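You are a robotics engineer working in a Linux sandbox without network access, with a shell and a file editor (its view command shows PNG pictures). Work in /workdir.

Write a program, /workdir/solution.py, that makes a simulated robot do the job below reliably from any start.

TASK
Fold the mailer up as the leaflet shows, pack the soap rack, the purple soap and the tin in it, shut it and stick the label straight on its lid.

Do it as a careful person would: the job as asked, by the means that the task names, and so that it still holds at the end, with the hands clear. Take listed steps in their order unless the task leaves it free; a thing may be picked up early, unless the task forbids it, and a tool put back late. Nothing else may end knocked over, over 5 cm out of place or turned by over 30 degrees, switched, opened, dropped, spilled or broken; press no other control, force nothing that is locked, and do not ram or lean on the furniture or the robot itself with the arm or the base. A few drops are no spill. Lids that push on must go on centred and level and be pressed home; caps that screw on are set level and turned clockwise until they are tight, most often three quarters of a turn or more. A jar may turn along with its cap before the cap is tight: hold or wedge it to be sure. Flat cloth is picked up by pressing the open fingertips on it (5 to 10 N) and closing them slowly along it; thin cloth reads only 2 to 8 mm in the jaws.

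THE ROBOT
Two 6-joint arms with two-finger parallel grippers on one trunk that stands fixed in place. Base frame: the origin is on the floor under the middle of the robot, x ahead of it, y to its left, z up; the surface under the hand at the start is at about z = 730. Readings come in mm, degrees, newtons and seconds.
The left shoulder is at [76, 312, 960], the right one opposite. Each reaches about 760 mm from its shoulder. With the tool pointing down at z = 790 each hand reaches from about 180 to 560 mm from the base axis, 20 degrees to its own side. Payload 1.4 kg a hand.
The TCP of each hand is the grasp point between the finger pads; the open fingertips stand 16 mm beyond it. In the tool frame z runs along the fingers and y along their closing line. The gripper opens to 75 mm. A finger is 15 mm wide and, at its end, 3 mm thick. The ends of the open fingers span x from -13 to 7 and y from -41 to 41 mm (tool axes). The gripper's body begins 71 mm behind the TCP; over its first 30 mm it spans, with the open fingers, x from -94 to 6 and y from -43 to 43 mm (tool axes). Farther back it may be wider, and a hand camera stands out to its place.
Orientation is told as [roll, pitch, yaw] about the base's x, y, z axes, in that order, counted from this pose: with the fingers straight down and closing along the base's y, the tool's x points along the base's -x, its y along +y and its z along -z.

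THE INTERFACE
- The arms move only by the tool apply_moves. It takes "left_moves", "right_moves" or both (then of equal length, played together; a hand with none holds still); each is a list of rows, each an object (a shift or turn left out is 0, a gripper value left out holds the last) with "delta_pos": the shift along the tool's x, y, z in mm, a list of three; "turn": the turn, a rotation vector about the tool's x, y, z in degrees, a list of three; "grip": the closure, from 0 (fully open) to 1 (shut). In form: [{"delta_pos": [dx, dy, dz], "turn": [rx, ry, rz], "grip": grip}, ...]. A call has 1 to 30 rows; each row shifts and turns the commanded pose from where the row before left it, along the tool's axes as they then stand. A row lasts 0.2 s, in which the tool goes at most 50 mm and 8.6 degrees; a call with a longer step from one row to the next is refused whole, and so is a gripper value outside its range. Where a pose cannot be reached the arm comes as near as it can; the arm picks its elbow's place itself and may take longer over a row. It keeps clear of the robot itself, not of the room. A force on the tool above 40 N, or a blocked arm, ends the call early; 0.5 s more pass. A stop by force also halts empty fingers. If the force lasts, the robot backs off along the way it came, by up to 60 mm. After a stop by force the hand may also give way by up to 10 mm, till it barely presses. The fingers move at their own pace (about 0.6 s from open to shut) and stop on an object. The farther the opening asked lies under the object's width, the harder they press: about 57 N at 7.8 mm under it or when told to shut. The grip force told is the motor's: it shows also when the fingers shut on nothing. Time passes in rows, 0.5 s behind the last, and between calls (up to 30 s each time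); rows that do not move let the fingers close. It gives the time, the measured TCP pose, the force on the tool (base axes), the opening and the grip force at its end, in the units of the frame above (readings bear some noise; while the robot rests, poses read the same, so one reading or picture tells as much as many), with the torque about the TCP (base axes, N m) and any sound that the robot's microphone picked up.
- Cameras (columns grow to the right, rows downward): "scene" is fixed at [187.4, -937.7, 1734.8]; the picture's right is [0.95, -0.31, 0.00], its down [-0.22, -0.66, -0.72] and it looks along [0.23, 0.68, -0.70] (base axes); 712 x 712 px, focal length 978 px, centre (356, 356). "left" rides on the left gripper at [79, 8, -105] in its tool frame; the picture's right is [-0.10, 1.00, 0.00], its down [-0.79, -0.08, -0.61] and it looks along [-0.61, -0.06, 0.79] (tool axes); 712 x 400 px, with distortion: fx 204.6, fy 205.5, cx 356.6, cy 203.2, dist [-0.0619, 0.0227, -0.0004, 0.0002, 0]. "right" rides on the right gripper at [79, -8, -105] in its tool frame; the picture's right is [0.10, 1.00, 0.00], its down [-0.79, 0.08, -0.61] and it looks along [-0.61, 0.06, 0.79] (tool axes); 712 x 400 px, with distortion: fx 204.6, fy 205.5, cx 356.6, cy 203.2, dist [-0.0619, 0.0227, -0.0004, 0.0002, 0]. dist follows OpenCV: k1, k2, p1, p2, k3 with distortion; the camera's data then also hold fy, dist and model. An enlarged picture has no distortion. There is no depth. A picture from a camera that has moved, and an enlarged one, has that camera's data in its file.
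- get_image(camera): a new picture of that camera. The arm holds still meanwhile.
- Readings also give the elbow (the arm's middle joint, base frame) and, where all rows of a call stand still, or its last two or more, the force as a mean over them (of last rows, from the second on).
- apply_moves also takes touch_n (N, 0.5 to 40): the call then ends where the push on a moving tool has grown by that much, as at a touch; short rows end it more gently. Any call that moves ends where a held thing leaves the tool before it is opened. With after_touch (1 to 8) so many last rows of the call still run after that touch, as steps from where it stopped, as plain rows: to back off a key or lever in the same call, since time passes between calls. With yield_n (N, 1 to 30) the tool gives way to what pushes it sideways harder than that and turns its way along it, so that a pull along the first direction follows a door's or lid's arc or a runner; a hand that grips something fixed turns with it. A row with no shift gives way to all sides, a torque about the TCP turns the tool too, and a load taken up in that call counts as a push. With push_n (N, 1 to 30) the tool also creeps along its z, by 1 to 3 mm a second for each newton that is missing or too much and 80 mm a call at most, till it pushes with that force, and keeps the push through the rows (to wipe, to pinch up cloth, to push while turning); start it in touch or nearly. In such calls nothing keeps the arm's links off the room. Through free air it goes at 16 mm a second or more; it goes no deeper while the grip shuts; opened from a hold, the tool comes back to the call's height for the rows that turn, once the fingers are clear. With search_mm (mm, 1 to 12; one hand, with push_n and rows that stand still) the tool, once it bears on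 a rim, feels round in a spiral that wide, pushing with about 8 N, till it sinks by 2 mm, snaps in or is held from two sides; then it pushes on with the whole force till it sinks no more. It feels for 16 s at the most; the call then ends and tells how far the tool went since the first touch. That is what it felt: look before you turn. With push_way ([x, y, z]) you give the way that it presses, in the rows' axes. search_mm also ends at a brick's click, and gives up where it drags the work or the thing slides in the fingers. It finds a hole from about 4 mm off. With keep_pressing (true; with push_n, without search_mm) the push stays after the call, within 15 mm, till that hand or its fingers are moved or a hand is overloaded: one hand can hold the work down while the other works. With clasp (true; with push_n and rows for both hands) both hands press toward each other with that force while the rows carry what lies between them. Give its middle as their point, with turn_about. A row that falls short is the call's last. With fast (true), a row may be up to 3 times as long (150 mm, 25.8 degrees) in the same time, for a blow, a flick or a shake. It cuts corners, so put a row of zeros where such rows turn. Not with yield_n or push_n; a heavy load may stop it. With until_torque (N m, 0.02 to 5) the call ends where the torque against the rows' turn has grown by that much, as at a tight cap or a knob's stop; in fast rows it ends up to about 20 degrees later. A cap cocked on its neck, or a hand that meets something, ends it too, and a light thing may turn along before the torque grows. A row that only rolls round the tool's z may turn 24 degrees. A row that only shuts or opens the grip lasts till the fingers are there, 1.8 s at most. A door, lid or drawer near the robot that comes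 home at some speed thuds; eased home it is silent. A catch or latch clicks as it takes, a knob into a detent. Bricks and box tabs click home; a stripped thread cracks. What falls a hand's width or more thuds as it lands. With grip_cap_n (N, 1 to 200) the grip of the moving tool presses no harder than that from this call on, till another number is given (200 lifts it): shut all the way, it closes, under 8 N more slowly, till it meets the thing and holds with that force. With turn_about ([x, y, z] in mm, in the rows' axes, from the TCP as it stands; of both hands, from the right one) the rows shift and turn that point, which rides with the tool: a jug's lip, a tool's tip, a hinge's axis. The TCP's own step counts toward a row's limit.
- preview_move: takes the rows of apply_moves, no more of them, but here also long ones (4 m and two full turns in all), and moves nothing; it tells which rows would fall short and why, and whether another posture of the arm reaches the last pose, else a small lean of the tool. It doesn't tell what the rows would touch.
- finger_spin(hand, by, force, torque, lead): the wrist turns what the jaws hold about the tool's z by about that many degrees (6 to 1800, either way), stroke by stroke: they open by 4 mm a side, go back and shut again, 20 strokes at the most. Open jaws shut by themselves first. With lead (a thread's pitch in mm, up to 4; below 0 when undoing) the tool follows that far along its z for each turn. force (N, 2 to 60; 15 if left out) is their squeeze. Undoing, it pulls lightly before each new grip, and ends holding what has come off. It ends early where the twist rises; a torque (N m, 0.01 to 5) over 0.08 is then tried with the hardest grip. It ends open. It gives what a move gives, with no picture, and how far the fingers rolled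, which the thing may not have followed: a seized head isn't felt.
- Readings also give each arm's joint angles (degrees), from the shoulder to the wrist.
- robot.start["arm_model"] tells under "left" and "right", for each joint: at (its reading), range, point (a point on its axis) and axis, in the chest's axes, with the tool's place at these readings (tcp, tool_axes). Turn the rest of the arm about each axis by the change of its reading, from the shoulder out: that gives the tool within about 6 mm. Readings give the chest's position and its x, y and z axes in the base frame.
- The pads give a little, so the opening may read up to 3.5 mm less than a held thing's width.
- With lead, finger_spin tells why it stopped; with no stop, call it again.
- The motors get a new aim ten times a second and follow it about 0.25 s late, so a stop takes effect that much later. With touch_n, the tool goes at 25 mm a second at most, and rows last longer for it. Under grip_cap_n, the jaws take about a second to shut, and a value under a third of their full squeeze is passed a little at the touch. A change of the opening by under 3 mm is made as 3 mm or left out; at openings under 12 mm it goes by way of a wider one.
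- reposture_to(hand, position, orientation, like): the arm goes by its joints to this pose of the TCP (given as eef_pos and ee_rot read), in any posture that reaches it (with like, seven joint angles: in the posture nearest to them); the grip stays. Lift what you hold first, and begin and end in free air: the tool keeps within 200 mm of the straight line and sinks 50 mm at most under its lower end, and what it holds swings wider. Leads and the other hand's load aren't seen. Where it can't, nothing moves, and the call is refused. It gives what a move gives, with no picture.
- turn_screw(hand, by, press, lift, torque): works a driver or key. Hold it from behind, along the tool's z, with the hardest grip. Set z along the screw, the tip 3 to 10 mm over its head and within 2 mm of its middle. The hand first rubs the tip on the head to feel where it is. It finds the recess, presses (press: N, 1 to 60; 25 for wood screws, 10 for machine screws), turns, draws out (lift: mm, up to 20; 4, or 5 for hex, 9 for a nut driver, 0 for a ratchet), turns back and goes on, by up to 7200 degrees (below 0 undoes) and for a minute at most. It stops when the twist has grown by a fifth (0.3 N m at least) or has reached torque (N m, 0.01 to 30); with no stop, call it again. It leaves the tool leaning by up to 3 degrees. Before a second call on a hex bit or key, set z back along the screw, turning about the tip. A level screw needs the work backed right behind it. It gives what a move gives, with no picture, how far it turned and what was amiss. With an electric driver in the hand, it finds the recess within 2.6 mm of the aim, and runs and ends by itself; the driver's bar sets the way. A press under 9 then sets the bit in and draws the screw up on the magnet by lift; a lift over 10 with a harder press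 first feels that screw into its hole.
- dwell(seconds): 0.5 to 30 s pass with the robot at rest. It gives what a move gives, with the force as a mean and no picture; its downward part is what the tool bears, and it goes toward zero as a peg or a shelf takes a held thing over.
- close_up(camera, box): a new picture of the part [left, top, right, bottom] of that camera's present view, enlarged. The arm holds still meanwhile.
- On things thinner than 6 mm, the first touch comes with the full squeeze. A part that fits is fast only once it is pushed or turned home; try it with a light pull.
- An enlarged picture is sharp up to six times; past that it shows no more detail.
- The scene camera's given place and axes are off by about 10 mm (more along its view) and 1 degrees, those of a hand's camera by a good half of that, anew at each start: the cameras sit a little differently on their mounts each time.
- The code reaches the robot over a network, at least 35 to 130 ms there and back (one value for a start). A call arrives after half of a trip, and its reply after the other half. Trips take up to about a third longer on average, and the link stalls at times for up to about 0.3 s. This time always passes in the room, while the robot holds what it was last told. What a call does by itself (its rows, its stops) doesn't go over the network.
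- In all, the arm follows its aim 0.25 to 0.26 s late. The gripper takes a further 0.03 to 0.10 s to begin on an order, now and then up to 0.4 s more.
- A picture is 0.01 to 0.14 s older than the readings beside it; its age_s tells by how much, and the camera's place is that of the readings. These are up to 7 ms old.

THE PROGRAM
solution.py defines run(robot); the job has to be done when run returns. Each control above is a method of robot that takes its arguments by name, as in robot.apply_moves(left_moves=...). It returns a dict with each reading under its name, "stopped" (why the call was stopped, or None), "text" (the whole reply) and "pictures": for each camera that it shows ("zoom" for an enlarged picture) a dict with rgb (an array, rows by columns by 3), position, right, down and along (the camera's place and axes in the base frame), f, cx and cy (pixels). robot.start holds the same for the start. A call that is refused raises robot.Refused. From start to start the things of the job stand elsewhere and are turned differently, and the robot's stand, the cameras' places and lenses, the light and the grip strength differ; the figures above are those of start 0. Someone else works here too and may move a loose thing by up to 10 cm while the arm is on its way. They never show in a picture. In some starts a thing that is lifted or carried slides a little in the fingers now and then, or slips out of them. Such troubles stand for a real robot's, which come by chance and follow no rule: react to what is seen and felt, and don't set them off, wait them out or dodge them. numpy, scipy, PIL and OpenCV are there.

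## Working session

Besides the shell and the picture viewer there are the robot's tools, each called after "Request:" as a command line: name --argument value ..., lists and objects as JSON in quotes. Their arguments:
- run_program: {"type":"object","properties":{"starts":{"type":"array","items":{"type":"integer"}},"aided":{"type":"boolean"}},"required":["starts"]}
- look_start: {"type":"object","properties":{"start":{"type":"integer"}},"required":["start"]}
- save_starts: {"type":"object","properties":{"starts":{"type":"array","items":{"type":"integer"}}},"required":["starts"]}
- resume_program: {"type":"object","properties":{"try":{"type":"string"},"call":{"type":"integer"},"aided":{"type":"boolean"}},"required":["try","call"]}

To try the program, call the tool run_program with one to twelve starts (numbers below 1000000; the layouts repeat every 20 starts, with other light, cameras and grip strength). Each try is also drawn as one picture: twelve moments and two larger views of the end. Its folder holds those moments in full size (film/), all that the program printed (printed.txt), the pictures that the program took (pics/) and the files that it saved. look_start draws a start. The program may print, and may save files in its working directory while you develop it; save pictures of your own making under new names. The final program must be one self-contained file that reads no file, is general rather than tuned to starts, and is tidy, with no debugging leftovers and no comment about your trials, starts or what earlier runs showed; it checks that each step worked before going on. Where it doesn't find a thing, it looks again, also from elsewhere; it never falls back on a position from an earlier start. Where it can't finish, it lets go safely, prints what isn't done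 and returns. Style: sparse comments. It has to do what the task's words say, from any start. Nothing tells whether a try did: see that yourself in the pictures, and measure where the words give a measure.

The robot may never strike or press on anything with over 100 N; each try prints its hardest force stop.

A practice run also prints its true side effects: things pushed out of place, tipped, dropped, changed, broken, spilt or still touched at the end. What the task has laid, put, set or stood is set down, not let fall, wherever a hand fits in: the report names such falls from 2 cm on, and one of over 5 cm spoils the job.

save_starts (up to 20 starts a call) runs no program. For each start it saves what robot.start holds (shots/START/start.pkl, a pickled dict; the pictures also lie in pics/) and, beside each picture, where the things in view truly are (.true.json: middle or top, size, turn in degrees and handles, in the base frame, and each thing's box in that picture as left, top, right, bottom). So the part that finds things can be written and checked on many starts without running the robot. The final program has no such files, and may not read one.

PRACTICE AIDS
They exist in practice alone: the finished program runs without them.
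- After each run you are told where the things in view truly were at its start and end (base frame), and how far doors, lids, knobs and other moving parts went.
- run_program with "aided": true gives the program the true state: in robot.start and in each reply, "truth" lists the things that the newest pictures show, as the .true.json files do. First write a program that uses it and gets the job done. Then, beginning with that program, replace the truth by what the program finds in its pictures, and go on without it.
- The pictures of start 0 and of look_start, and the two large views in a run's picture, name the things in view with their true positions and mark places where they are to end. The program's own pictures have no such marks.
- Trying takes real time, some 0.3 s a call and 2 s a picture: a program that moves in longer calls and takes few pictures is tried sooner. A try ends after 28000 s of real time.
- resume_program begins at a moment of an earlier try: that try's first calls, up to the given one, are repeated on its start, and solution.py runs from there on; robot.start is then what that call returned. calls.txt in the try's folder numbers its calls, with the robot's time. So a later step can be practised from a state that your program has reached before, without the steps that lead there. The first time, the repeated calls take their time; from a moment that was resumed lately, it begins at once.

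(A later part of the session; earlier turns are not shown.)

View /workdir/v/g1.png

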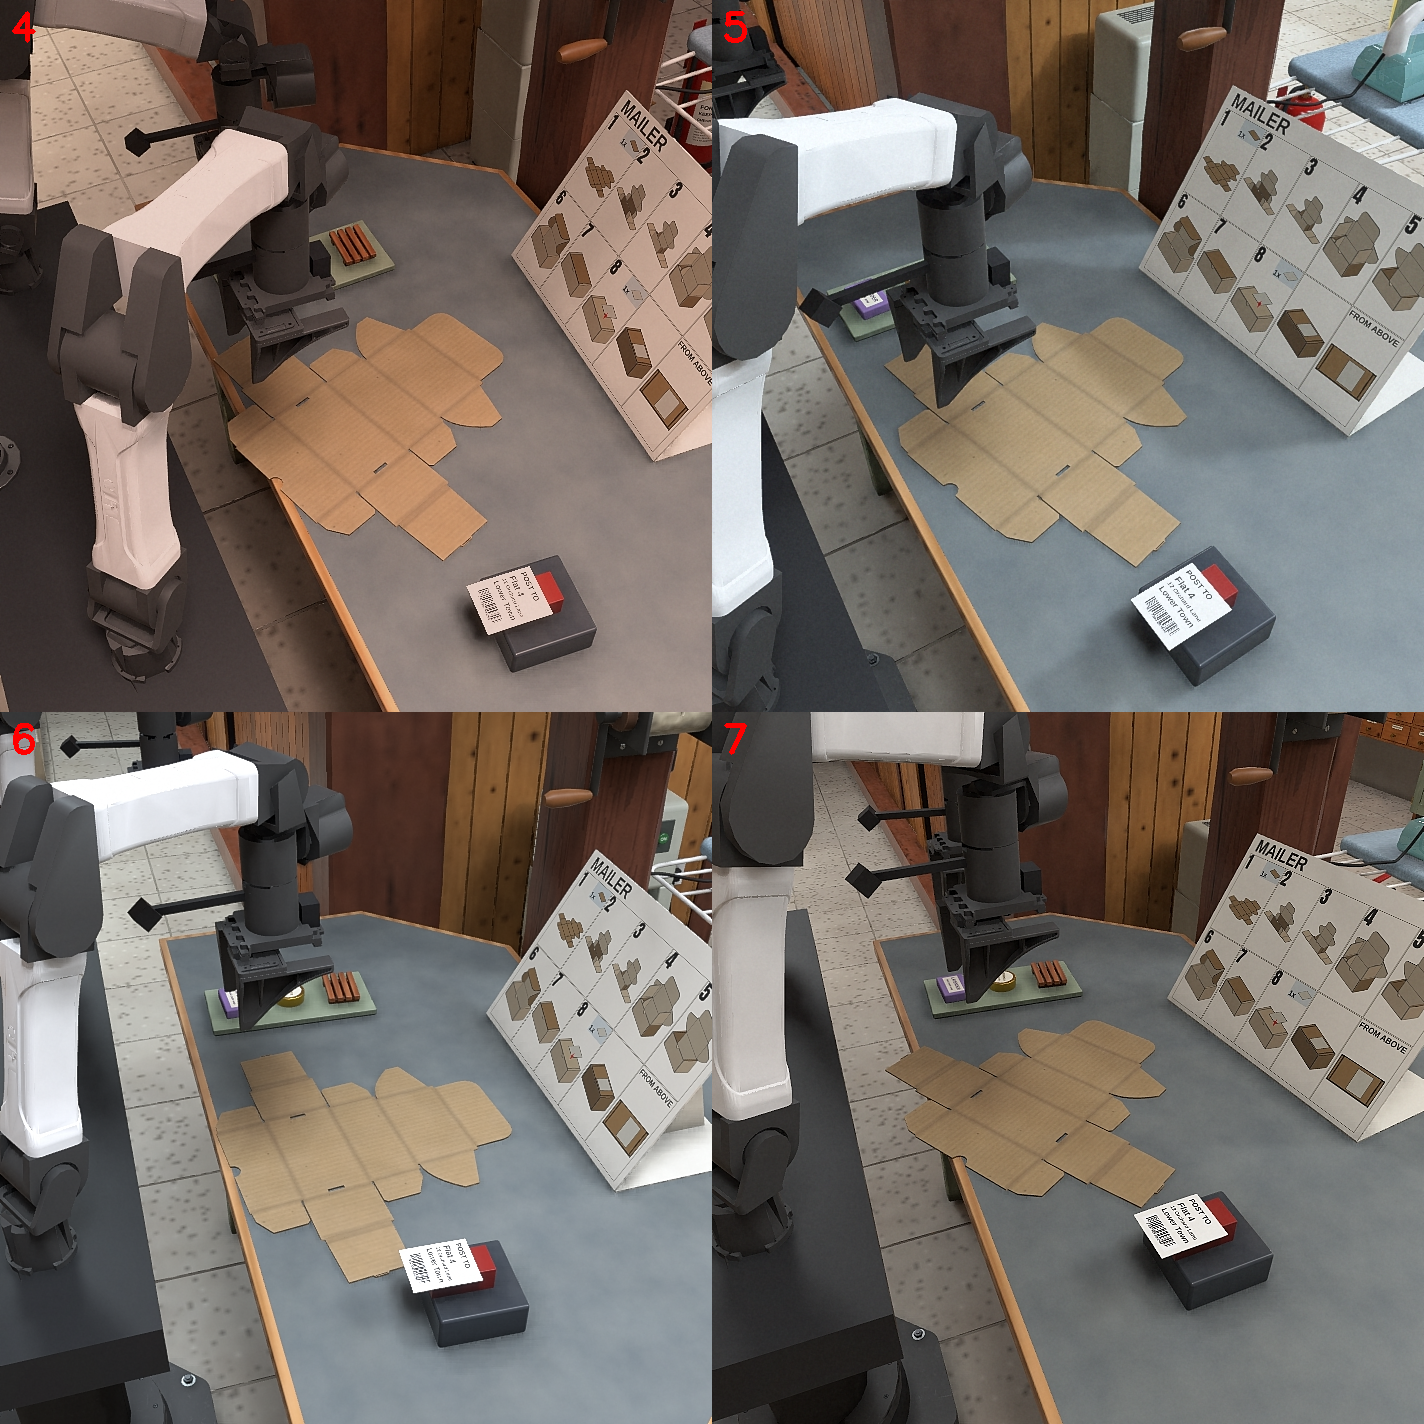

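View /workdir/v/g2.png

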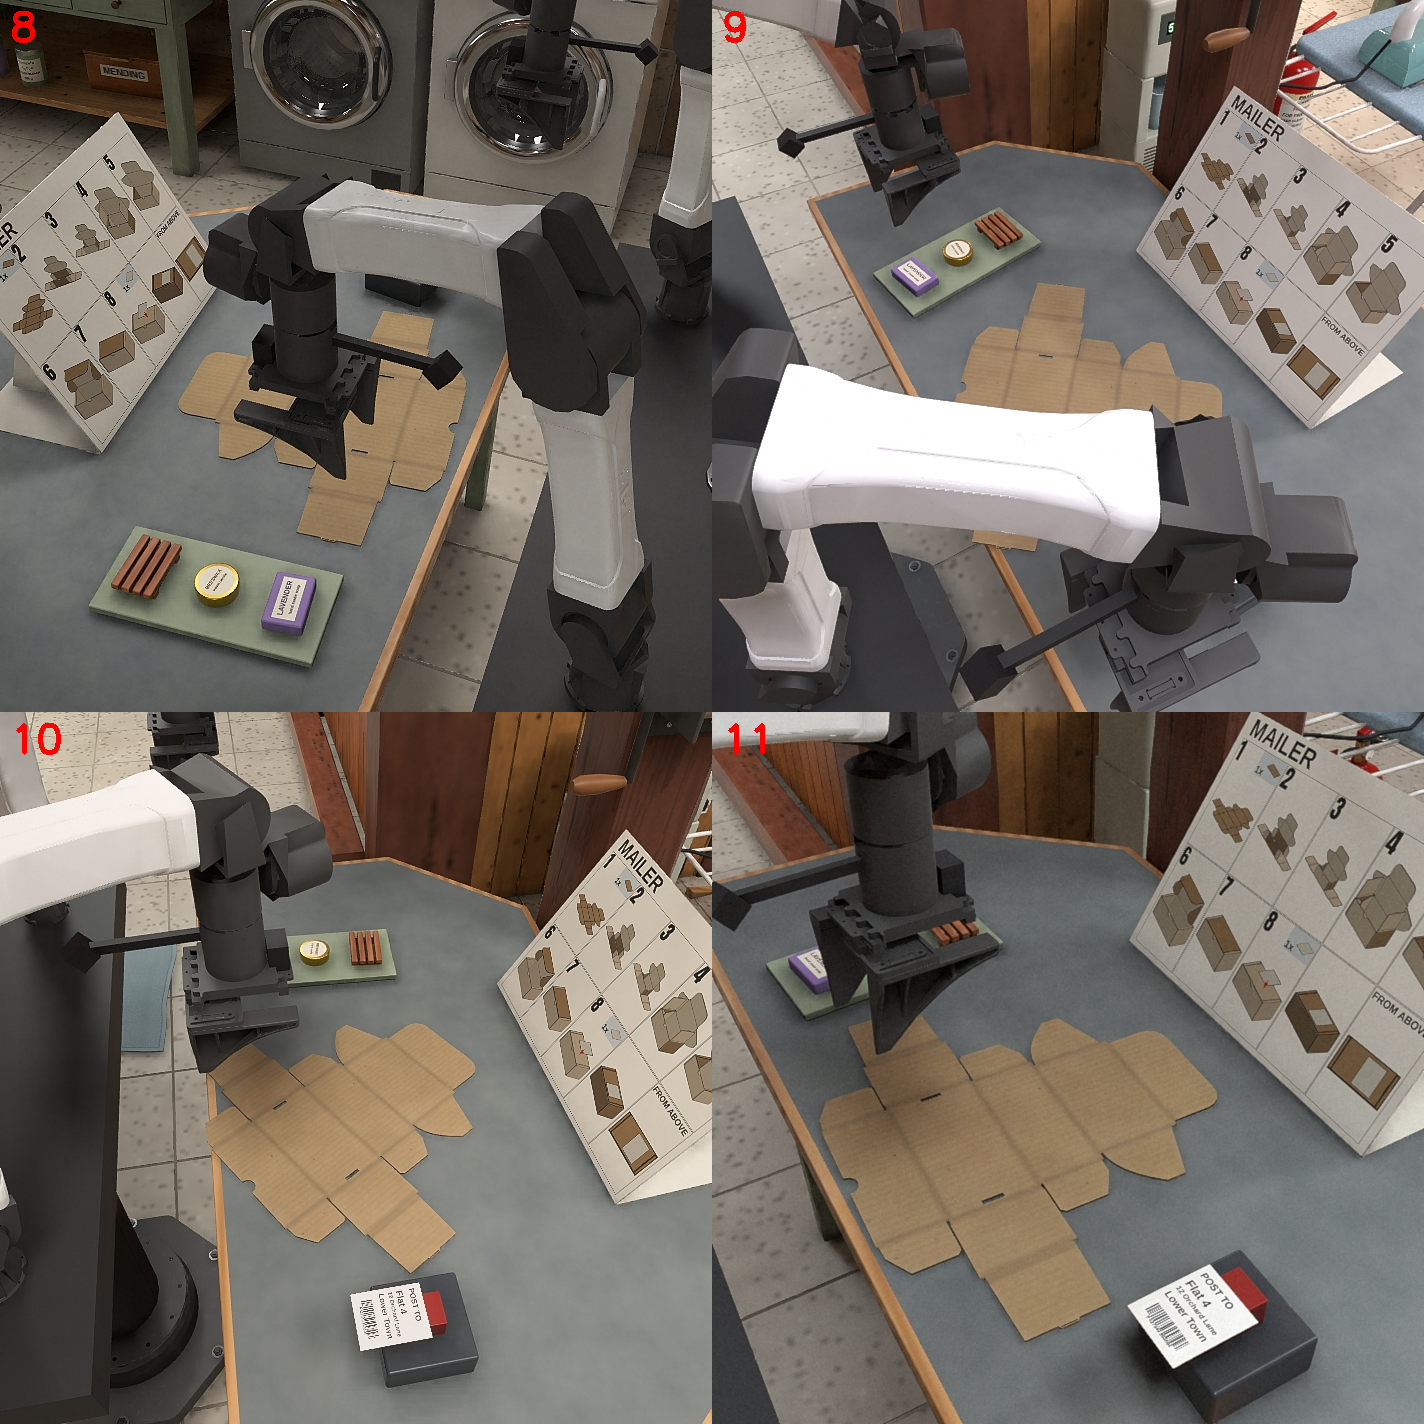

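```bash
cd /workdir; cat > solution.py <<'EOF'
import numpy as np, cv2, json, pickle, time
from scipy.spatial.transform import Rotation as Rot
R0=np.diag([-1.,1,-1])
def Rof(rpy): return Rot.from_euler('xyz',rpy,degrees=True).as_matrix()@R0
def run(robot):
    s=robot.start
    print(s.keys())
    print(json.dumps(s.get('truth'))[:300])
    r=robot.apply_moves(right_moves=[{"delta_pos":[5,-35,0]}]*10)
    print(r['text']); print(r.keys(), r['pictures'].keys())
    print(r.get('truth'))
    r=robot.get_image(camera='scene')
    print(r['text']); print(r.keys())
    for b in [[470,110,712,480],[500,130,640,290],[590,220,712,380],[480,200,620,380],[550,300,680,450],[190,290,360,460],[190,420,360,580],[330,340,510,520],[350,510,510,650],[180,200,380,320]]:
        r=robot.close_up(camera='scene',box=b)
        print({k:(v if k!='rgb' else v.shape) for k,v in r['pictures']['zoom'].items()})
    print(r['text'])
    r=robot.close_up(camera='right',box=[300,100,500,250])
    print({k:(v if k!='rgb' else v.shape) for k,v in r['pictures']['zoom'].items()})
EOF
```

```text
(no output)
```

Request:
run_program --starts '[0]' --aided true

```text
start 0: the program ran to its end; ended at 4 s after 13 calls; force stops 0; side effects: none; picture: runs/002_start0/film.png
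truly, at the start (base frame, mm): mailer middle [410.0, -74.0, 731.0], turned -117.0 degrees; soap rack middle [543.0, 239.0, 750.0], turned -101.0 degrees; mailer inside top [414.0, -75.0, 733.0], turned -117.0 degrees; purple soap middle [374.0, 263.0, 750.0], turned -94.0 degrees; tin middle [459.0, 251.0, 750.0], turned -108.0 degrees; label middle [437.0, -395.0, 806.0], turned -87.0 degrees; mailer right front ear middle [295.0, -128.0, 731.0], turned to -0.0 degrees (shut 90.0, open 0.0); mailer right outer wall middle [357.0, -179.0, 731.0], turned to -0.0 degrees (shut 90.0, open 0.0); mailer right wall top middle [340.0, -213.0, 731.0], turned to -0.0 degrees (shut 90.0, open 0.0); mailer right inner wall middle [324.0, -246.0, 731.0], turned to -0.0 degrees (shut 90.0, open 0.0); mailer front wall middle [339.0, -38.0, 731.0], turned to -0.0 degrees (shut 90.0, open 0.0); mailer right back ear middle [436.0, -198.0, 731.0], turned to 0.0 degrees (shut 90.0, open 0.0); mailer back wall middle [482.0, -110.0, 731.0], turned to -0.0 degrees (shut 90.0, open 0.0); mailer left front ear middle [385.0, 51.0, 731.0], turned to -0.0 degrees (shut 90.0, open 0.0); mailer right lid wing middle [507.0, -231.0, 731.0], turned to 0.0 degrees (shut 90.0, open 0.0); mailer left outer wall middle [463.0, 32.0, 731.0], turned to -0.0 degrees (shut 90.0, open 0.0)
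truly, at the end (base frame, mm): mailer middle [410.0, -74.0, 731.0], turned -117.0 degrees; soap rack middle [543.0, 239.0, 750.0], turned -101.0 degrees; mailer inside top [414.0, -75.0, 733.0], turned -117.0 degrees; purple soap middle [374.0, 263.0, 750.0], turned -94.0 degrees; tin middle [459.0, 251.0, 750.0], turned -108.0 degrees; label middle [437.0, -395.0, 806.0], turned -87.0 degrees; label feeder middle [474.0, -393.0, 767.0], turned -87.0 degrees; mailer right inner wall middle [324.0, -246.0, 731.0], turned to -0.0 degrees (shut 90.0, open 0.0); mailer right wall top middle [340.0, -213.0, 731.0], turned to -0.0 degrees (shut 90.0, open 0.0); order board middle [459.0, 251.0, 736.0], turned -98.0 degrees; mailer right outer wall middle [357.0, -179.0, 731.0], turned to -0.0 degrees (shut 90.0, open 0.0); mailer right back ear middle [436.0, -198.0, 731.0], turned to 0.0 degrees (shut 90.0, open 0.0); mailer right lid wing middle [507.0, -231.0, 731.0], turned to 0.0 degrees (shut 90.0, open 0.0); mailer right front ear middle [295.0, -128.0, 731.0], turned to -0.0 degrees (shut 90.0, open 0.0)
truly, parts that move: mailer right front ear turns from 90 (shut) to 0 (open) degrees: -0 at the start, -0 to -0 on the way, -0 at the end; mailer right outer wall turns from 90 (shut) to 0 (open) degrees: -0 at the start, -0 to -0 on the way, -0 at the end; mailer right wall top turns from 90 (shut) to 0 (open) degrees: -0 at the start, -0 to -0 on the way, -0 at the end; mailer right inner wall turns from 90 (shut) to 0 (open) degrees: -0 at the start, -0 to -0 on the way, -0 at the end; mailer front wall turns from 90 (shut) to 0 (open) degrees: -0 at the start, -0 to -0 on the way, -0 at the end; mailer right back ear turns from 90 (shut) to 0 (open) degrees: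 0 at the start, 0 to 0 on the way, 0 at the end; mailer back wall turns from 90 (shut) to 0 (open) degrees: -0 at the start, -0 to -0 on the way, -0 at the end; mailer left front ear turns from 90 (shut) to 0 (open) degrees: -0 at the start, -0 to -0 on the way, -0 at the end
0.6609, -0.7178]), 'along': array([ 0.2257,  0.6814, -0.6962]), 'f': 4352.6, 'cx': -596.3, 'cy': 1005.7, 'age_s': 0.045, 'rgb': (712, 712, 3)}
{'position': array([ 187.4, -937.7, 1734.8]), 'right': array([ 0.9493, -0.3145,  0.    ]), 'down': array([-0.2189, -0.6609, -0.7178]), 'along': array([ 0.2257,  0.6814, -0.6962]), 'f': 4352.6, 'cx': -872.2, 'cy': 605.2, 'age_s': 0.022, 'rgb': (712, 712, 3)}
{'position': array([ 187.4, -937.7, 1734.8]), 'right': array([ 0.9493, -0.3145,  0.    ]), 'down': array([-0.2189, -0.6609, -0.7178]), 'along': array([ 0.2257,  0.6814, -0.6962]), 'f': 3868.9, 'cx': -411.4, 'cy': 617.1, 'age_s': 0.043, 'rgb': (712, 712, 3)}
{'position': array([ 187.4, -937.7, 1734.8]), 'right': array([ 0.9493, -0.3145,  0.    ]), 'down': array([-0.2189, -0.6609, -0.7178]), 'along': array([ 0.2257,  0.6814, -0.6962]), 'f': 4642.7, 'cx': -873.4, 'cy': 265.8, 'age_s': 0.029, 'rgb': (712, 712, 3)}
{'position': array([ 187.4, -937.7, 1734.8]), 'right': array([ 0.9493, -0.3145,  0.    ]), 'down': array([-0.2189, -0.6609, -0.7178]), 'along': array([ 0.2257,  0.6814, -0.6962]), 'f': 4096.5, 'cx': 695.2, 'cy': 276.4, 'age_s': 0.05, 'rgb': (712, 712, 3)}
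{'position': array([ 187.4, -937.7, 1734.8]), 'right': array([ 0.9493, -0.3145,  0.    ]), 'down': array([-0.2189, -0.6609, -0.7178]), 'along': array([ 0.2257,  0.6814, -0.6962]), 'f': 4096.5, 'cx': 695.2, 'cy': -247.1, 'age_s': 0.037, 'rgb': (712, 712, 3)}
{'position': array([ 187.4, -937.7, 1734.8]), 'right': array([ 0.9493, -0.3145,  0.    ]), 'down': array([-0.2189, -0.6609, -0.7178]), 'along': array([ 0.2257,  0.6814, -0.6962]), 'f': 3868.9, 'cx': 102.8, 'cy': 63.3, 'age_s': 0.024, 'rgb': (712, 712, 3)}
{'position': array([ 187.4, -937.7, 1734.8]), 'right': array([ 0.9493, -0.3145,  0.    ]), 'down': array([-0.2189, -0.6609, -0.7178]), 'along': array([ 0.2257,  0.6814, -0.6962]), 'f': 4352.6, 'cx': 26.7, 'cy': -640.8, 'age_s': 0.021, 'rgb': (712, 712, 3)}
{'position': array([ 187.4, -937.7, 1734.8]), 'right': array([ 0.9493, -0.3145,  0.    ]), 'down': array([-0.2189, -0.6609, -0.7178]), 'along': array([ 0.2257,  0.6814, -0.6962]), 'f': 3482.0, 'cx': 626.6, 'cy': 697.8, 'age_s': 0.018, 'rgb': (712, 712, 3)}
3.56 times; it has an f, cx and cy of its own
{'position': array([ 172.8, -499.3, 1088.1]), 'right': array([-0.0998,  0.995 ,  0.0019]), 'down': array([0.7899, 0.0781, 0.6084]), 'along': array([ 0.6051,  0.0623, -0.7936]), 'f': 527.3, 'cx': 238.9, 'cy': 273.9, 'age_s': 0.023, 'rgb': (398, 712, 3)}
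```

```bash
cd /workdir; ls runs/002_start0 runs/002_start0/pics runs/002_start0/film; cat runs/002_start0/calls.txt | cut -c1-200; head -c 5000 runs/002_start0/printed.txt
```

```text
runs/002_start0:
calls.txt
film
film.png
pics
printed.txt
solution.py

runs/002_start0/film:
00_0s.png
01_0s.png
02_0s.png
03_3s.png
04_3s.png
05_3s.png
06_3s.png
07_3s.png
08_3s.png
09_4s.png
10_4s.png
11_4s.png

runs/002_start0/pics:
000_left.json
000_left.png
000_right.json
000_right.png
000_scene.json
000_scene.png
002_scene.json
002_scene.png
003_zoom.json
003_zoom.png
004_zoom.json
004_zoom.png
005_zoom.json
005_zoom.png
006_zoom.json
006_zoom.png
007_zoom.json
007_zoom.png
008_zoom.json
008_zoom.png
009_zoom.json
009_zoom.png
010_zoom.json
010_zoom.png
011_zoom.json
011_zoom.png
012_zoom.json
012_zoom.png
013_zoom.json
013_zoom.png
1 2.6 s apply_moves
2 2.7 s get_image
3 2.8 s close_up
4 3.0 s close_up
5 3.1 s close_up
6 3.2 s close_up
7 3.3 s close_up
8 3.4 s close_up
9 3.5 s close_up
10 3.7 s close_up
11 3.8 s close_up
12 3.9 s close_up
13 4.0 s close_up
dict_keys(['stopped', 'text', 'clock', 'left_eef_pos', 'left_ee_rot', 'left_ft_force', 'left_torque', 'left_width', 'left_gripper_force', 'left_joint angles', 'left_elbow', 'right_eef_pos', 'right_ee_rot', 'right_ft_force', 'right_torque', 'right_width', 'right_gripper_force', 'right_joint angles', 'right_elbow', 'chest position', 'chest axes', 'truth', 'pictures', 'arm_model'])
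[{"name": "mailer", "centre": [410.0, -74.0, 731.0], "size": [166.0, 91.0, 3.0], "yaw": -117.0, "tilt": 0, "foot_top_z": [730.0, 733.0]}, {"name": "soap rack", "centre": [543.0, 239.0, 750.0], "size": [76.0, 50.0, 16.0], "yaw": -101.0, "tilt": 0, "foot_top_z": [742.0, 758.0]}, {"name": "mailer insid
clock: 2.6
left_eef_pos: [257.1, 471.1, 989.2]
left_ee_rot: [0.1, 0.2, 0.4]
left_ft_force: [0.5, 0.2, -0.4]
left_torque: [-0.01, 0.01, 0.0]
left_width: 74.9
left_gripper_force: 0.1
left_joint angles: [-35.3, 5.2, 0.0, 97.1, 77.8, 90.2, -34.9]
left_elbow: [96.0, 325.0, 1222.9]
right_eef_pos: [252.1, -488.4, 982.3]
right_ee_rot: [0.2, 0.3, -1.5]
right_ft_force: [-2.8, 3.3, -3.4]
right_torque: [0.04, 0.04, -0.07]
right_width: 74.9
right_gripper_force: 0.1
right_joint angles: [-38.7, 6.9, 0.0, 96.8, 76.6, 90.0, -37.3]
right_elbow: [100.0, -332.2, 1222.0]
right joints allow a turn about the tool's z of: [170.0, -80.0]
chest position: [-0.0, 0.1, 960.0]
chest axes: [[1.0, 0.0, 0.0], [0.0, 1.0, 0.0001], [0.0, -0.0001, 1.0]]
dict_keys(['stopped', 'text', 'clock', 'left_eef_pos', 'left_ee_rot', 'left_ft_force', 'left_torque', 'left_width', 'left_gripper_force', 'left_joint angles', 'left_elbow', 'right_eef_pos', 'right_ee_rot', 'right_ft_force', 'right_torque', 'right_width', 'right_gripper_force', 'right_joint angles', 'right_elbow', "right joints allow a turn about the tool's z of", 'chest position', 'chest axes', 'truth', 'pictures']) dict_keys([])
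[{'name': 'mailer', 'centre': [410.0, -74.0, 731.0], 'size': [166.0, 91.0, 3.0], 'yaw': -117.0, 'tilt': 0, 'foot_top_z': [730.0, 733.0]}, {'name': 'soap rack', 'centre': [543.0, 239.0, 750.0], 'size': [76.0, 50.0, 16.0], 'yaw': -101.0, 'tilt': 0, 'foot_top_z': [742.0, 758.0]}, {'name': 'mailer inside', 'top': [414.0, -75.0, 733.0], 'size': [122.0, 64.0], 'yaw': -117.0}, {'name': 'purple soap', 'centre': [374.0, 263.0, 750.0], 'size': [68.0, 46.0, 17.0], 'yaw': -94.0, 'tilt': 0, 'foot_top_z': [742.0, 759.0]}, {'name': 'tin', 'centre': [459.0, 251.0, 750.0], 'size': [50.0, 50.0, 17.0], 'yaw': -108.0, 'tilt': 0, 'foot_top_z': [742.0, 759.0]}, {'name': 'label', 'centre': [437.0, -395.0, 806.0], 'size': [60.0, 75.0, 0.0], 'yaw': -87.0, 'tilt': 0, 'foot_top_z': [805.0, 806.0]}, {'name': 'label feeder', 'centre': [474.0, -393.0, 767.0], 'size': [100.0, 100.0, 75.0], 'yaw': -87.0, 'tilt': 0, 'foot_top_z': [730.0, 805.0]}, {'name': 'mailer right inner wall', 'centre': [324.0, -246.0, 731.0], 'handles': [[312.0, -270.0, 731.0]], 'moves': 'turns', 'axis': [-0.89, 0.45, 0.0], 'pivot': [339.0, -216.0, 731.0], 'now': -0.0, 'shut_open': [90.0, 0.0]}, {'name': 'mailer right wall top', 'centre': [340.0, -213.0, 731.0], 'moves': 'turns', 'axis': [-0.89, 0.45, 0.0], 'pivot': [342.0, -210.0, 731.0], 'now': -0.0, 'shut_open': [90.0, 0.0]}, {'name': 'order board', 'centre': [459.0, 251.0, 736.0], 'size': [120.0, 260.0, 12.0], 'yaw': -98.0, 'tilt': 0, 'foot_top_z': [730.0, 742.0]}, {'name': 'mailer right outer wall', 'centre': [357.0, -179.0, 731.0], 'moves': 'turns', 'axis': [-0.89, 0.45, 0.0], 'pivot': [373.0, -148.0, 731.0], 'now': -0.0, 'shut_open': [90.0, 0.0]}, {'name': 'mailer right back ear', 'centre': [436.0, -198.0, 731.0], 'handles': [[426.0, -209.0, 731.0]], 'moves': 'turns', 'axis':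 [-0.89, 0.45, 0.0], 'pivot': [447.0, -181.0, 731.0], 'now': 0.0, 'shut_open': [90.0, 0.0]}, {'name': 'mailer right lid wing', 'centre': [507.0, -231.0, 731.0], 'handles': [[502.0, -258.0, 731.0]], 'moves': 'turns', 'axis': [-0.89, 0.45, 0.0], 'pivot': [518.0, -208.0, 731.0], 'now': 0.0, 'shut_open': [90.0, 0.0]}, {'name': 'mailer right front ear', 'centre': [295.0, -128.0, 731.0], 'handles': [[292.0, -142.0, 731.0]], 'moves': 'turns', 'axis': [-0.89, 0.45, 0.0], 'pivot': [302.0, -109.0, 731.0], 'now': -0.0, 'shut_open': [90.0, 0.0]}]
taken
dict_keys(['stopped', 'text', 'taken', 'truth', 'pictures'])
{'position': array([ 187.4, -937.7, 1734.8]), 'right': array([ 0.9493, -0.3145,  0.    ]), 'down': array([-0.2189, -0.6609, -0.7178]), 'along': array([ 0.2257,  0.6814, -0.6962]), 'f': 1882.2, 'cx': 26.9, 'cy': 473.4, 'age_s': 0.025, 'rgb': (712, 712, 3)}
{'position': array([ 187.4, -937.7, 1734.8]), 'right': array([ 0.9493, -0.3145,  0.    ]), 'down': array([-0.2189, -0.6609, -0.7178]), 'along': array([ 0.2257,  0.6814, -0.6962]), 'f': 4352.6, 'cx': -596.3, 'cy': 1005.7, 'age_s': 0.045, 'rgb': (712, 712, 3)}
{'position': array([ 187.4, -937.7, 1734.8]), 'right': array([ 0.9493, -0.3145,  0.    ]), 'down': array([-0.2189, -0.6609, -0.7178]), 'along': array([ 0.2257,  0.6814, -0.6962]), 'f': 4352.6, 'cx': -872.2, 'cy': 605.2, 'age_s': 0
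```

```bash
cd /workdir; python3 -c "
import cv2,numpy as np
P='runs/002_start0/pics/%03d_zoom.png'
ims=[cv2.imread(P%i) for i in (4,5,6,7)]
cv2.imwrite('v/a.png',np.vstack([np.hstack(ims[:2]),np.hstack(ims[2:])]))
ims=[cv2.imread(P%i) for i in (8,9,10,11)]
cv2.imwrite('v/b.png',np.vstack([np.hstack(ims[:2]),np.hstack(ims[2:])]))
"
```

```text
(no output)
```

View /workdir/v/a.png

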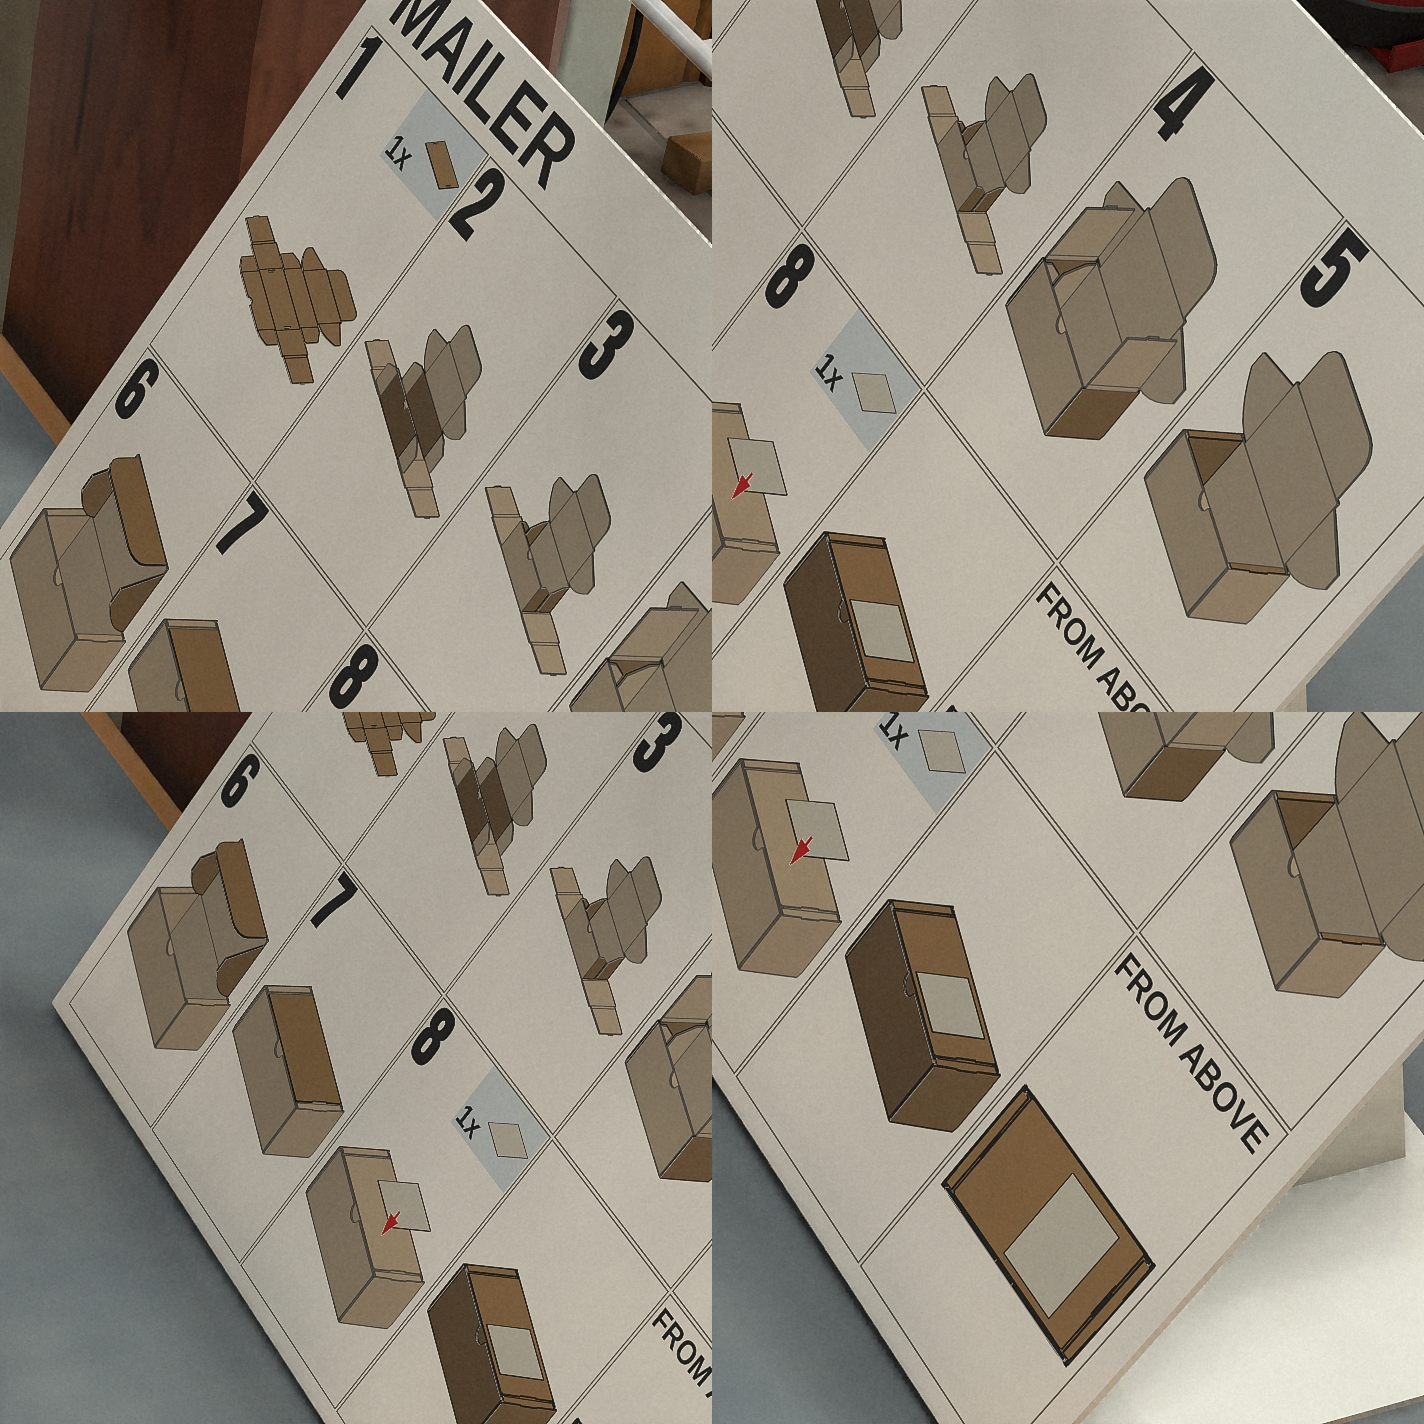

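View /workdir/v/b.png

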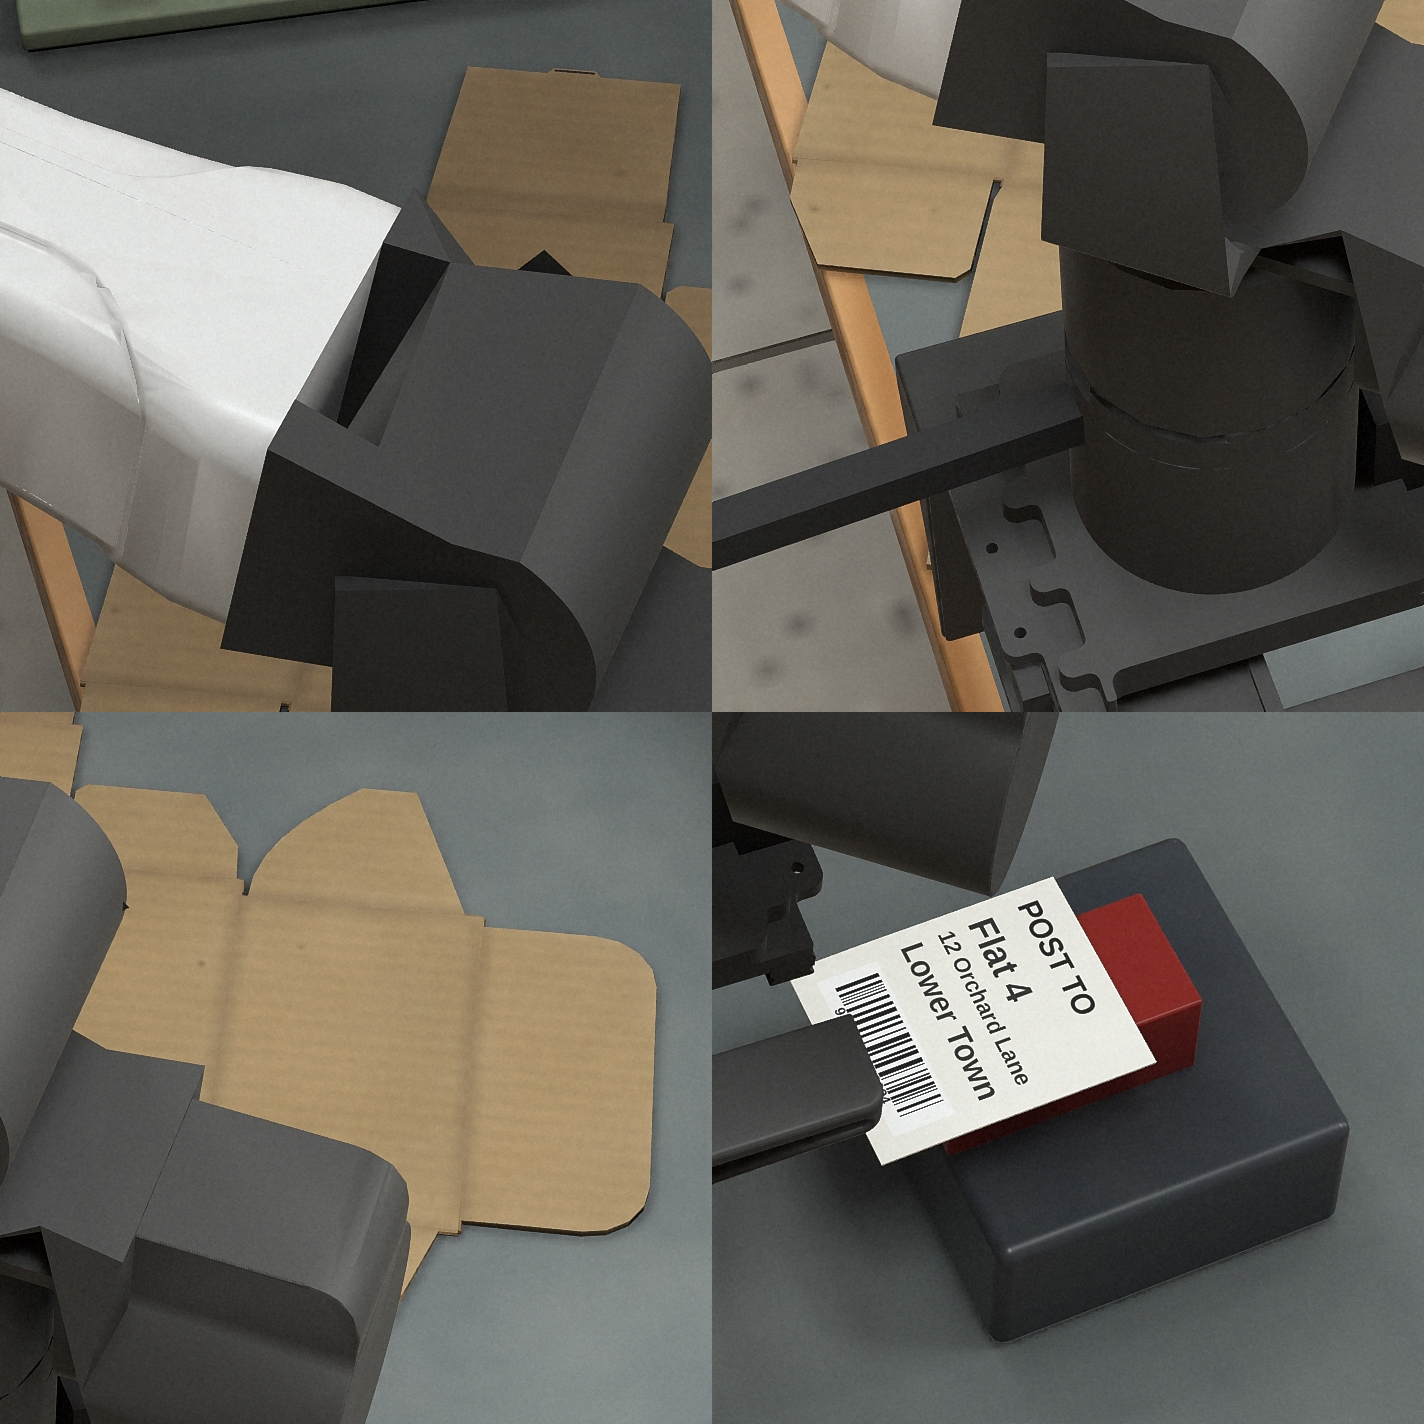

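```bash
cd /workdir; mkdir -p dev
cat > dev/base.py <<'EOF'
import numpy as np, cv2, json, pickle, time
from scipy.spatial.transform import Rotation as Rot
R0=np.diag([-1.,1,-1])
def rv(v): return Rot.from_rotvec(np.asarray(v,float),degrees=True).as_matrix()
def logr(R): return Rot.from_matrix(R).as_rotvec(degrees=True)
def Rof(rpy): return Rot.from_euler('xyz',rpy,degrees=True).as_matrix()@R0
def rpy(R): return Rot.from_matrix(R@R0).as_euler('xyz',degrees=True)
class Bot:
    def __init__(s,robot):
        s.r=robot; s.last=robot.start
        s.cmd={h:s.read(h) for h in('left','right')}
    def read(s,h): return np.array(s.last[h+'_eef_pos'],float),Rof(s.last[h+'_ee_rot'])
    def rows(s,h,way,step=40,turn=8):
        p,R=s.cmd[h]; out=[]
        for w in way:
            p1,R1=np.array(w[0],float),w[1]
            v=logr(R.T@R1); n=max(1,int(np.ceil(max(np.linalg.norm(p1-p)/step,np.linalg.norm(v)/turn))))
            d=(p1-p)/n
            for i in range(n):
                row={'delta_pos':(R.T@d).tolist(),'turn':(v/n).tolist()}
                if len(w)>2: row['grip']=w[2]
                out.append(row); p=p+d; R=R@rv(v/n)
        s.cmd[h]=(p,R); return out
    def go(s,h,way,step=40,turn=8,**k):
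        rows=s.rows(h,way,step,turn)
        for i in range(0,len(rows),30):
            s.last=s.r.apply_moves(**{h+'_moves':rows[i:i+30]},**k)
            if s.last['stopped']: print('STOP',s.last['stopped']); break
        p,R=s.read(h); pc,Rc=s.cmd[h]
        print(h,'cmd',pc.round(1),'off',(p-pc).round(1),logr(R@Rc.T).round(1),'F',s.last[h+'_ft_force'],'q',s.last[h+'_joint angles'])
        return s.last
EOF
cat > dev/e1.py <<'EOF'
def run(robot):
    b=Bot(robot); L=[]
    print(robot.preview_move(right_moves=[{"delta_pos":[0,0,0]}])['text'])
    print(robot.preview_move(right_moves=[{"delta_pos":[-600,0,0]}]))
    for bx in [[180,320,340,500],[280,330,480,520],[300,280,460,440],[300,440,470,600],[0,150,230,500],[160,560,440,700]]:
        r=robot.close_up(camera='scene',box=bx); L.append(r)
    b.go('right',[([330,-100,930],Rof([0,0,0]))])
    for i in range(3): b.go('right',[b.cmd['right']])
    b.go('right',[([330,-100,930],Rof([0,0,0]),1)])
    print(robot.preview_move(right_moves=[{"delta_pos":[0,0,0]}])['text'])
    b.go('right',[([330,-80,930],Rof([0,0,0]),0)])
    b.go('right',[([330,-100,930],Rof([0,0,0]),0)])
    def shot():
        r=robot.get_image(camera='scene'); c=r['pictures']['scene']
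        p,R=b.read('right'); d=p+R@[-20,0,-60]-c['position']
        u=c['cx']+c['f']*d@c['right']/(d@c['along']); v=c['cy']+c['f']*d@c['down']/(d@c['along'])
        r=robot.close_up(camera='scene',box=[u-100,v-100,u+100,v+100]); r['state']=b.last; L.append(r)
        r=robot.get_image(camera='right'); r['state']=b.last; L.append(r)
    for e,g in [([0,0,0],0),([0,0,0],1),([40,0,0],1),([-40,0,0],0),([0,0,90],0),([0,-30,90],1),([0,0,-60],1)]:
        b.go('right',[([400,-100,870],Rof(e),g)]*3); shot()
    pickle.dump(L,open('e1.pkl','wb'))
EOF
cat dev/base.py dev/e1.py > solution.py
```

```text
(no output)
```

Request:
run_program --starts '[1]' --aided true

```text
start 1: the program ran to its end; ended at 26 s after 44 calls; force stops 0; side effects: none; picture: runs/003_start1/film.png
truly, at the start (base frame, mm): mailer middle [452.0, -55.0, 731.0], turned -89.0 degrees; soap rack middle [564.0, 272.0, 750.0], turned -83.0 degrees; mailer inside top [456.0, -55.0, 733.0], turned -89.0 degrees; purple soap middle [397.0, 243.0, 750.0], turned -76.0 degrees; tin middle [480.0, 258.0, 750.0], turned -90.0 degrees; label middle [453.0, -390.0, 806.0], turned -90.0 degrees; mailer right front ear middle [375.0, -157.0, 731.0], turned to -0.0 degrees (shut 90.0, open 0.0); mailer front wall middle [372.0, -57.0, 731.0], turned to -0.0 degrees (shut 90.0, open 0.0); mailer right outer wall middle [454.0, -173.0, 731.0], turned to -0.0 degrees (shut 90.0, open 0.0); mailer right wall top middle [455.0, -211.0, 731.0], turned to -0.0 degrees (shut 90.0, open 0.0); mailer left front ear middle [371.0, 43.0, 731.0], turned to -0.0 degrees (shut 90.0, open 0.0); mailer right inner wall middle [456.0, -248.0, 731.0], turned to -0.0 degrees (shut 90.0, open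 0.0); mailer right back ear middle [532.0, -154.0, 731.0], turned to 0.0 degrees (shut 90.0, open 0.0); mailer back wall middle [532.0, -54.0, 731.0], turned to -0.0 degrees (shut 90.0, open 0.0); mailer left outer wall middle [449.0, 63.0, 731.0], turned to -0.0 degrees (shut 90.0, open 0.0); mailer left wall top middle [449.0, 100.0, 731.0], turned to 0.0 degrees (shut 90.0, open 0.0)
truly, at the end (base frame, mm): mailer middle [452.0, -55.0, 731.0], turned -89.0 degrees; soap rack middle [564.0, 272.0, 750.0], turned -83.0 degrees; mailer inside top [456.0, -55.0, 733.0], turned -89.0 degrees; purple soap middle [397.0, 243.0, 750.0], turned -76.0 degrees; tin middle [480.0, 258.0, 750.0], turned -90.0 degrees; label middle [453.0, -390.0, 806.0], turned -90.0 degrees; mailer front wall middle [372.0, -57.0, 731.0], turned to -0.0 degrees (shut 90.0, open 0.0); mailer right front ear middle [375.0, -157.0, 731.0], turned to -0.0 degrees (shut 90.0, open 0.0); mailer right outer wall middle [454.0, -173.0, 731.0], turned to -0.0 degrees (shut 90.0, open 0.0); mailer right wall top middle [455.0, -211.0, 731.0], turned to -0.0 degrees (shut 90.0, open 0.0); mailer left front ear middle [371.0, 43.0, 731.0], turned to -0.0 degrees (shut 90.0, open 0.0); mailer back wall middle [532.0, -54.0, 731.0], turned to -0.0 degrees (shut 90.0, open 0.0); mailer right back ear middle [532.0, -154.0, 731.0], turned to 0.0 degrees (shut 90.0, open 0.0); mailer right inner wall middle [456.0, -248.0, 731.0], turned to -0.0 degrees (shut 90.0, open 0.0); mailer left outer wall middle [449.0, 63.0, 731.0], turned to -0.0 degrees (shut 90.0, open 0.0); mailer left back ear middle [528.0, 46.0, 731.0], turned to 0.0 degrees (shut 90.0, open 0.0)
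truly, parts that move: mailer right front ear turns from 90 (shut) to 0 (open) degrees: -0 at the start, -0 to -0 on the way, -0 at the end; mailer front wall turns from 90 (shut) to 0 (open) degrees: -0 at the start, -0 to -0 on the way, -0 at the end; mailer right outer wall turns from 90 (shut) to 0 (open) degrees: -0 at the start, -0 to -0 on the way, -0 at the end; mailer right wall top turns from 90 (shut) to 0 (open) degrees: -0 at the start, -0 to -0 on the way, -0 at the end; mailer left front ear turns from 90 (shut) to 0 (open) degrees: -0 at the start, -0 to -0 on the way, -0 at the end; mailer right inner wall turns from 90 (shut) to 0 (open) degrees: -0 at the start, -0 to -0 on the way, -0 at the end; mailer right back ear turns from 90 (shut) to 0 (open) degrees: 0 at the start, 0 to 0 on the way, 0 at the end; mailer back wall turns from 90 (shut) to 0 (open) degrees: -0 at the start, -0 to -0 on the way, -0 at the end
02, 0.0], 'pivot': [534.0, -134.0, 731.0], 'now': 0.0, 'shut_open': [90.0, 0.0]}, {'name': 'mailer back wall', 'centre': [532.0, -54.0, 731.0], 'moves': 'turns', 'axis': [0.02, -1.0, 0.0], 'pivot': [497.0, -54.0, 731.0], 'now': -0.0, 'shut_open': [90.0, 0.0]}, {'name': 'mailer left outer wall', 'centre': [449.0, 63.0, 731.0], 'moves': 'turns', 'axis': [1.0, 0.02, 0.0], 'pivot': [450.0, 28.0, 731.0], 'now': -0.0, 'shut_open': [90.0, 0.0]}, {'name': 'mailer left wall top', 'centre': [449.0, 100.0, 731.0], 'moves': 'turns', 'axis': [1.0, 0.02, 0.0], 'pivot': [449.0, 97.0, 731.0], 'now': 0.0, 'shut_open': [90.0, 0.0]}], 'pictures': {}}
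right cmd [ 330. -100.  930.] off [-5.8 -5.1  1.5] [0.3 0.8 0.5] F [-3.1, -3.9, -2.1] q [32.1, 21.7, 0.0, 89.9, 69.0, 89.3, 31.6]
right cmd [ 330. -100.  930.] off [-3.8 -2.2  1.6] [0.2 0.5 0.2] F [-6.2, -4.0, -2.0] q [32.3, 22.1, 0.0, 89.2, 69.0, 89.5, 32.1]
right cmd [ 330. -100.  930.] off [-3.8 -2.2  1.6] [0.2 0.5 0.2] F [-4.3, -3.7, -2.2] q [32.3, 22.1, 0.0, 89.2, 69.0, 89.5, 32.1]
right cmd [ 330. -100.  930.] off [-3.7 -2.1  1.6] [0.2 0.5 0.2] F [-5.1, -3.7, -2.1] q [32.3, 22.1, 0.0, 89.2, 69.0, 89.5, 32.1]
right cmd [ 330. -100.  930.] off [-3.6 -2.   1.7] [0.3 0.5 0.2] F [-4.0, -3.4, -0.2] q [32.3, 22.1, 0.0, 89.2, 69.0, 89.5, 32.1]
every row is in reach
right cmd [330. -80. 930.] off [-1.9 -1.3  1.7] [ 0.7 -0.2  0.4] F [-5.4, -5.9, -2.1] q [34.8, 24.2, 0.0, 86.0, 69.2, 89.6, 34.5]
right cmd [ 330. -100.  930.] off [ 1.2  3.9 -3.2] [-0.1  0.8 -0.6] F [5.0, 3.3, 1.7] q [32.7, 24.2, 0.0, 87.5, 69.1, 89.6, 33.3]
right cmd [ 400. -100.  870.] off [-7.2  0.1  3.9] [ 0.   0.5 -0.2] F [-6.7, -3.8, -1.2] q [27.8, 37.9, 0.0, 78.4, 64.2, 89.7, 28.1]
right cmd [ 400. -100.  870.] off [-6.3 -0.1  4.3] [ 0.1  0.4 -0.1] F [-7.0, -4.5, -0.4] q [27.8, 37.9, 0.0, 78.2, 64.2, 89.8, 27.9]
right cmd [ 400. -100.  870.] off [-0.6 -1.3 -8. ] [-1.6  1.5 -0.7] F [6.6, 1.3, 0.4] q [13.8, 32.4, 0.0, 99.4, 38.3, 52.7, 18.3]
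right cmd [ 400. -100.  870.] off [-0.1  3.5  0.8] [16.4 -0.2  0.4] F [-8.7, -5.6, -1.4] q [35.2, 54.4, 0.0, 53.5, 85.9, 109.4, 37.3]
right cmd [ 400. -100.  870.] off [-0.3 -0.3 -7.2] [12.9  0.2 -0.6] F [6.1, 4.2, 0.2] q [31.1, 29.6, 0.0, 92.9, 50.8, 78.9, -57.7]
right cmd [ 400. -100.  870.] off [-3.  -2.9 -8.1] [12.3  1.3 -0.6] F [5.7, 1.6, -0.5] q [19.1, 21.7, 0.0, 110.4, 32.1, 50.2, -64.2]
right cmd [ 400. -100.  870.] off [-4.6  2.5  3.5] [14.8 -0.6  1. ] F [-6.6, -0.8, -1.4] q [19.1, 26.5, 0.0, 100.1, 48.0, 76.2, 78.7]
```

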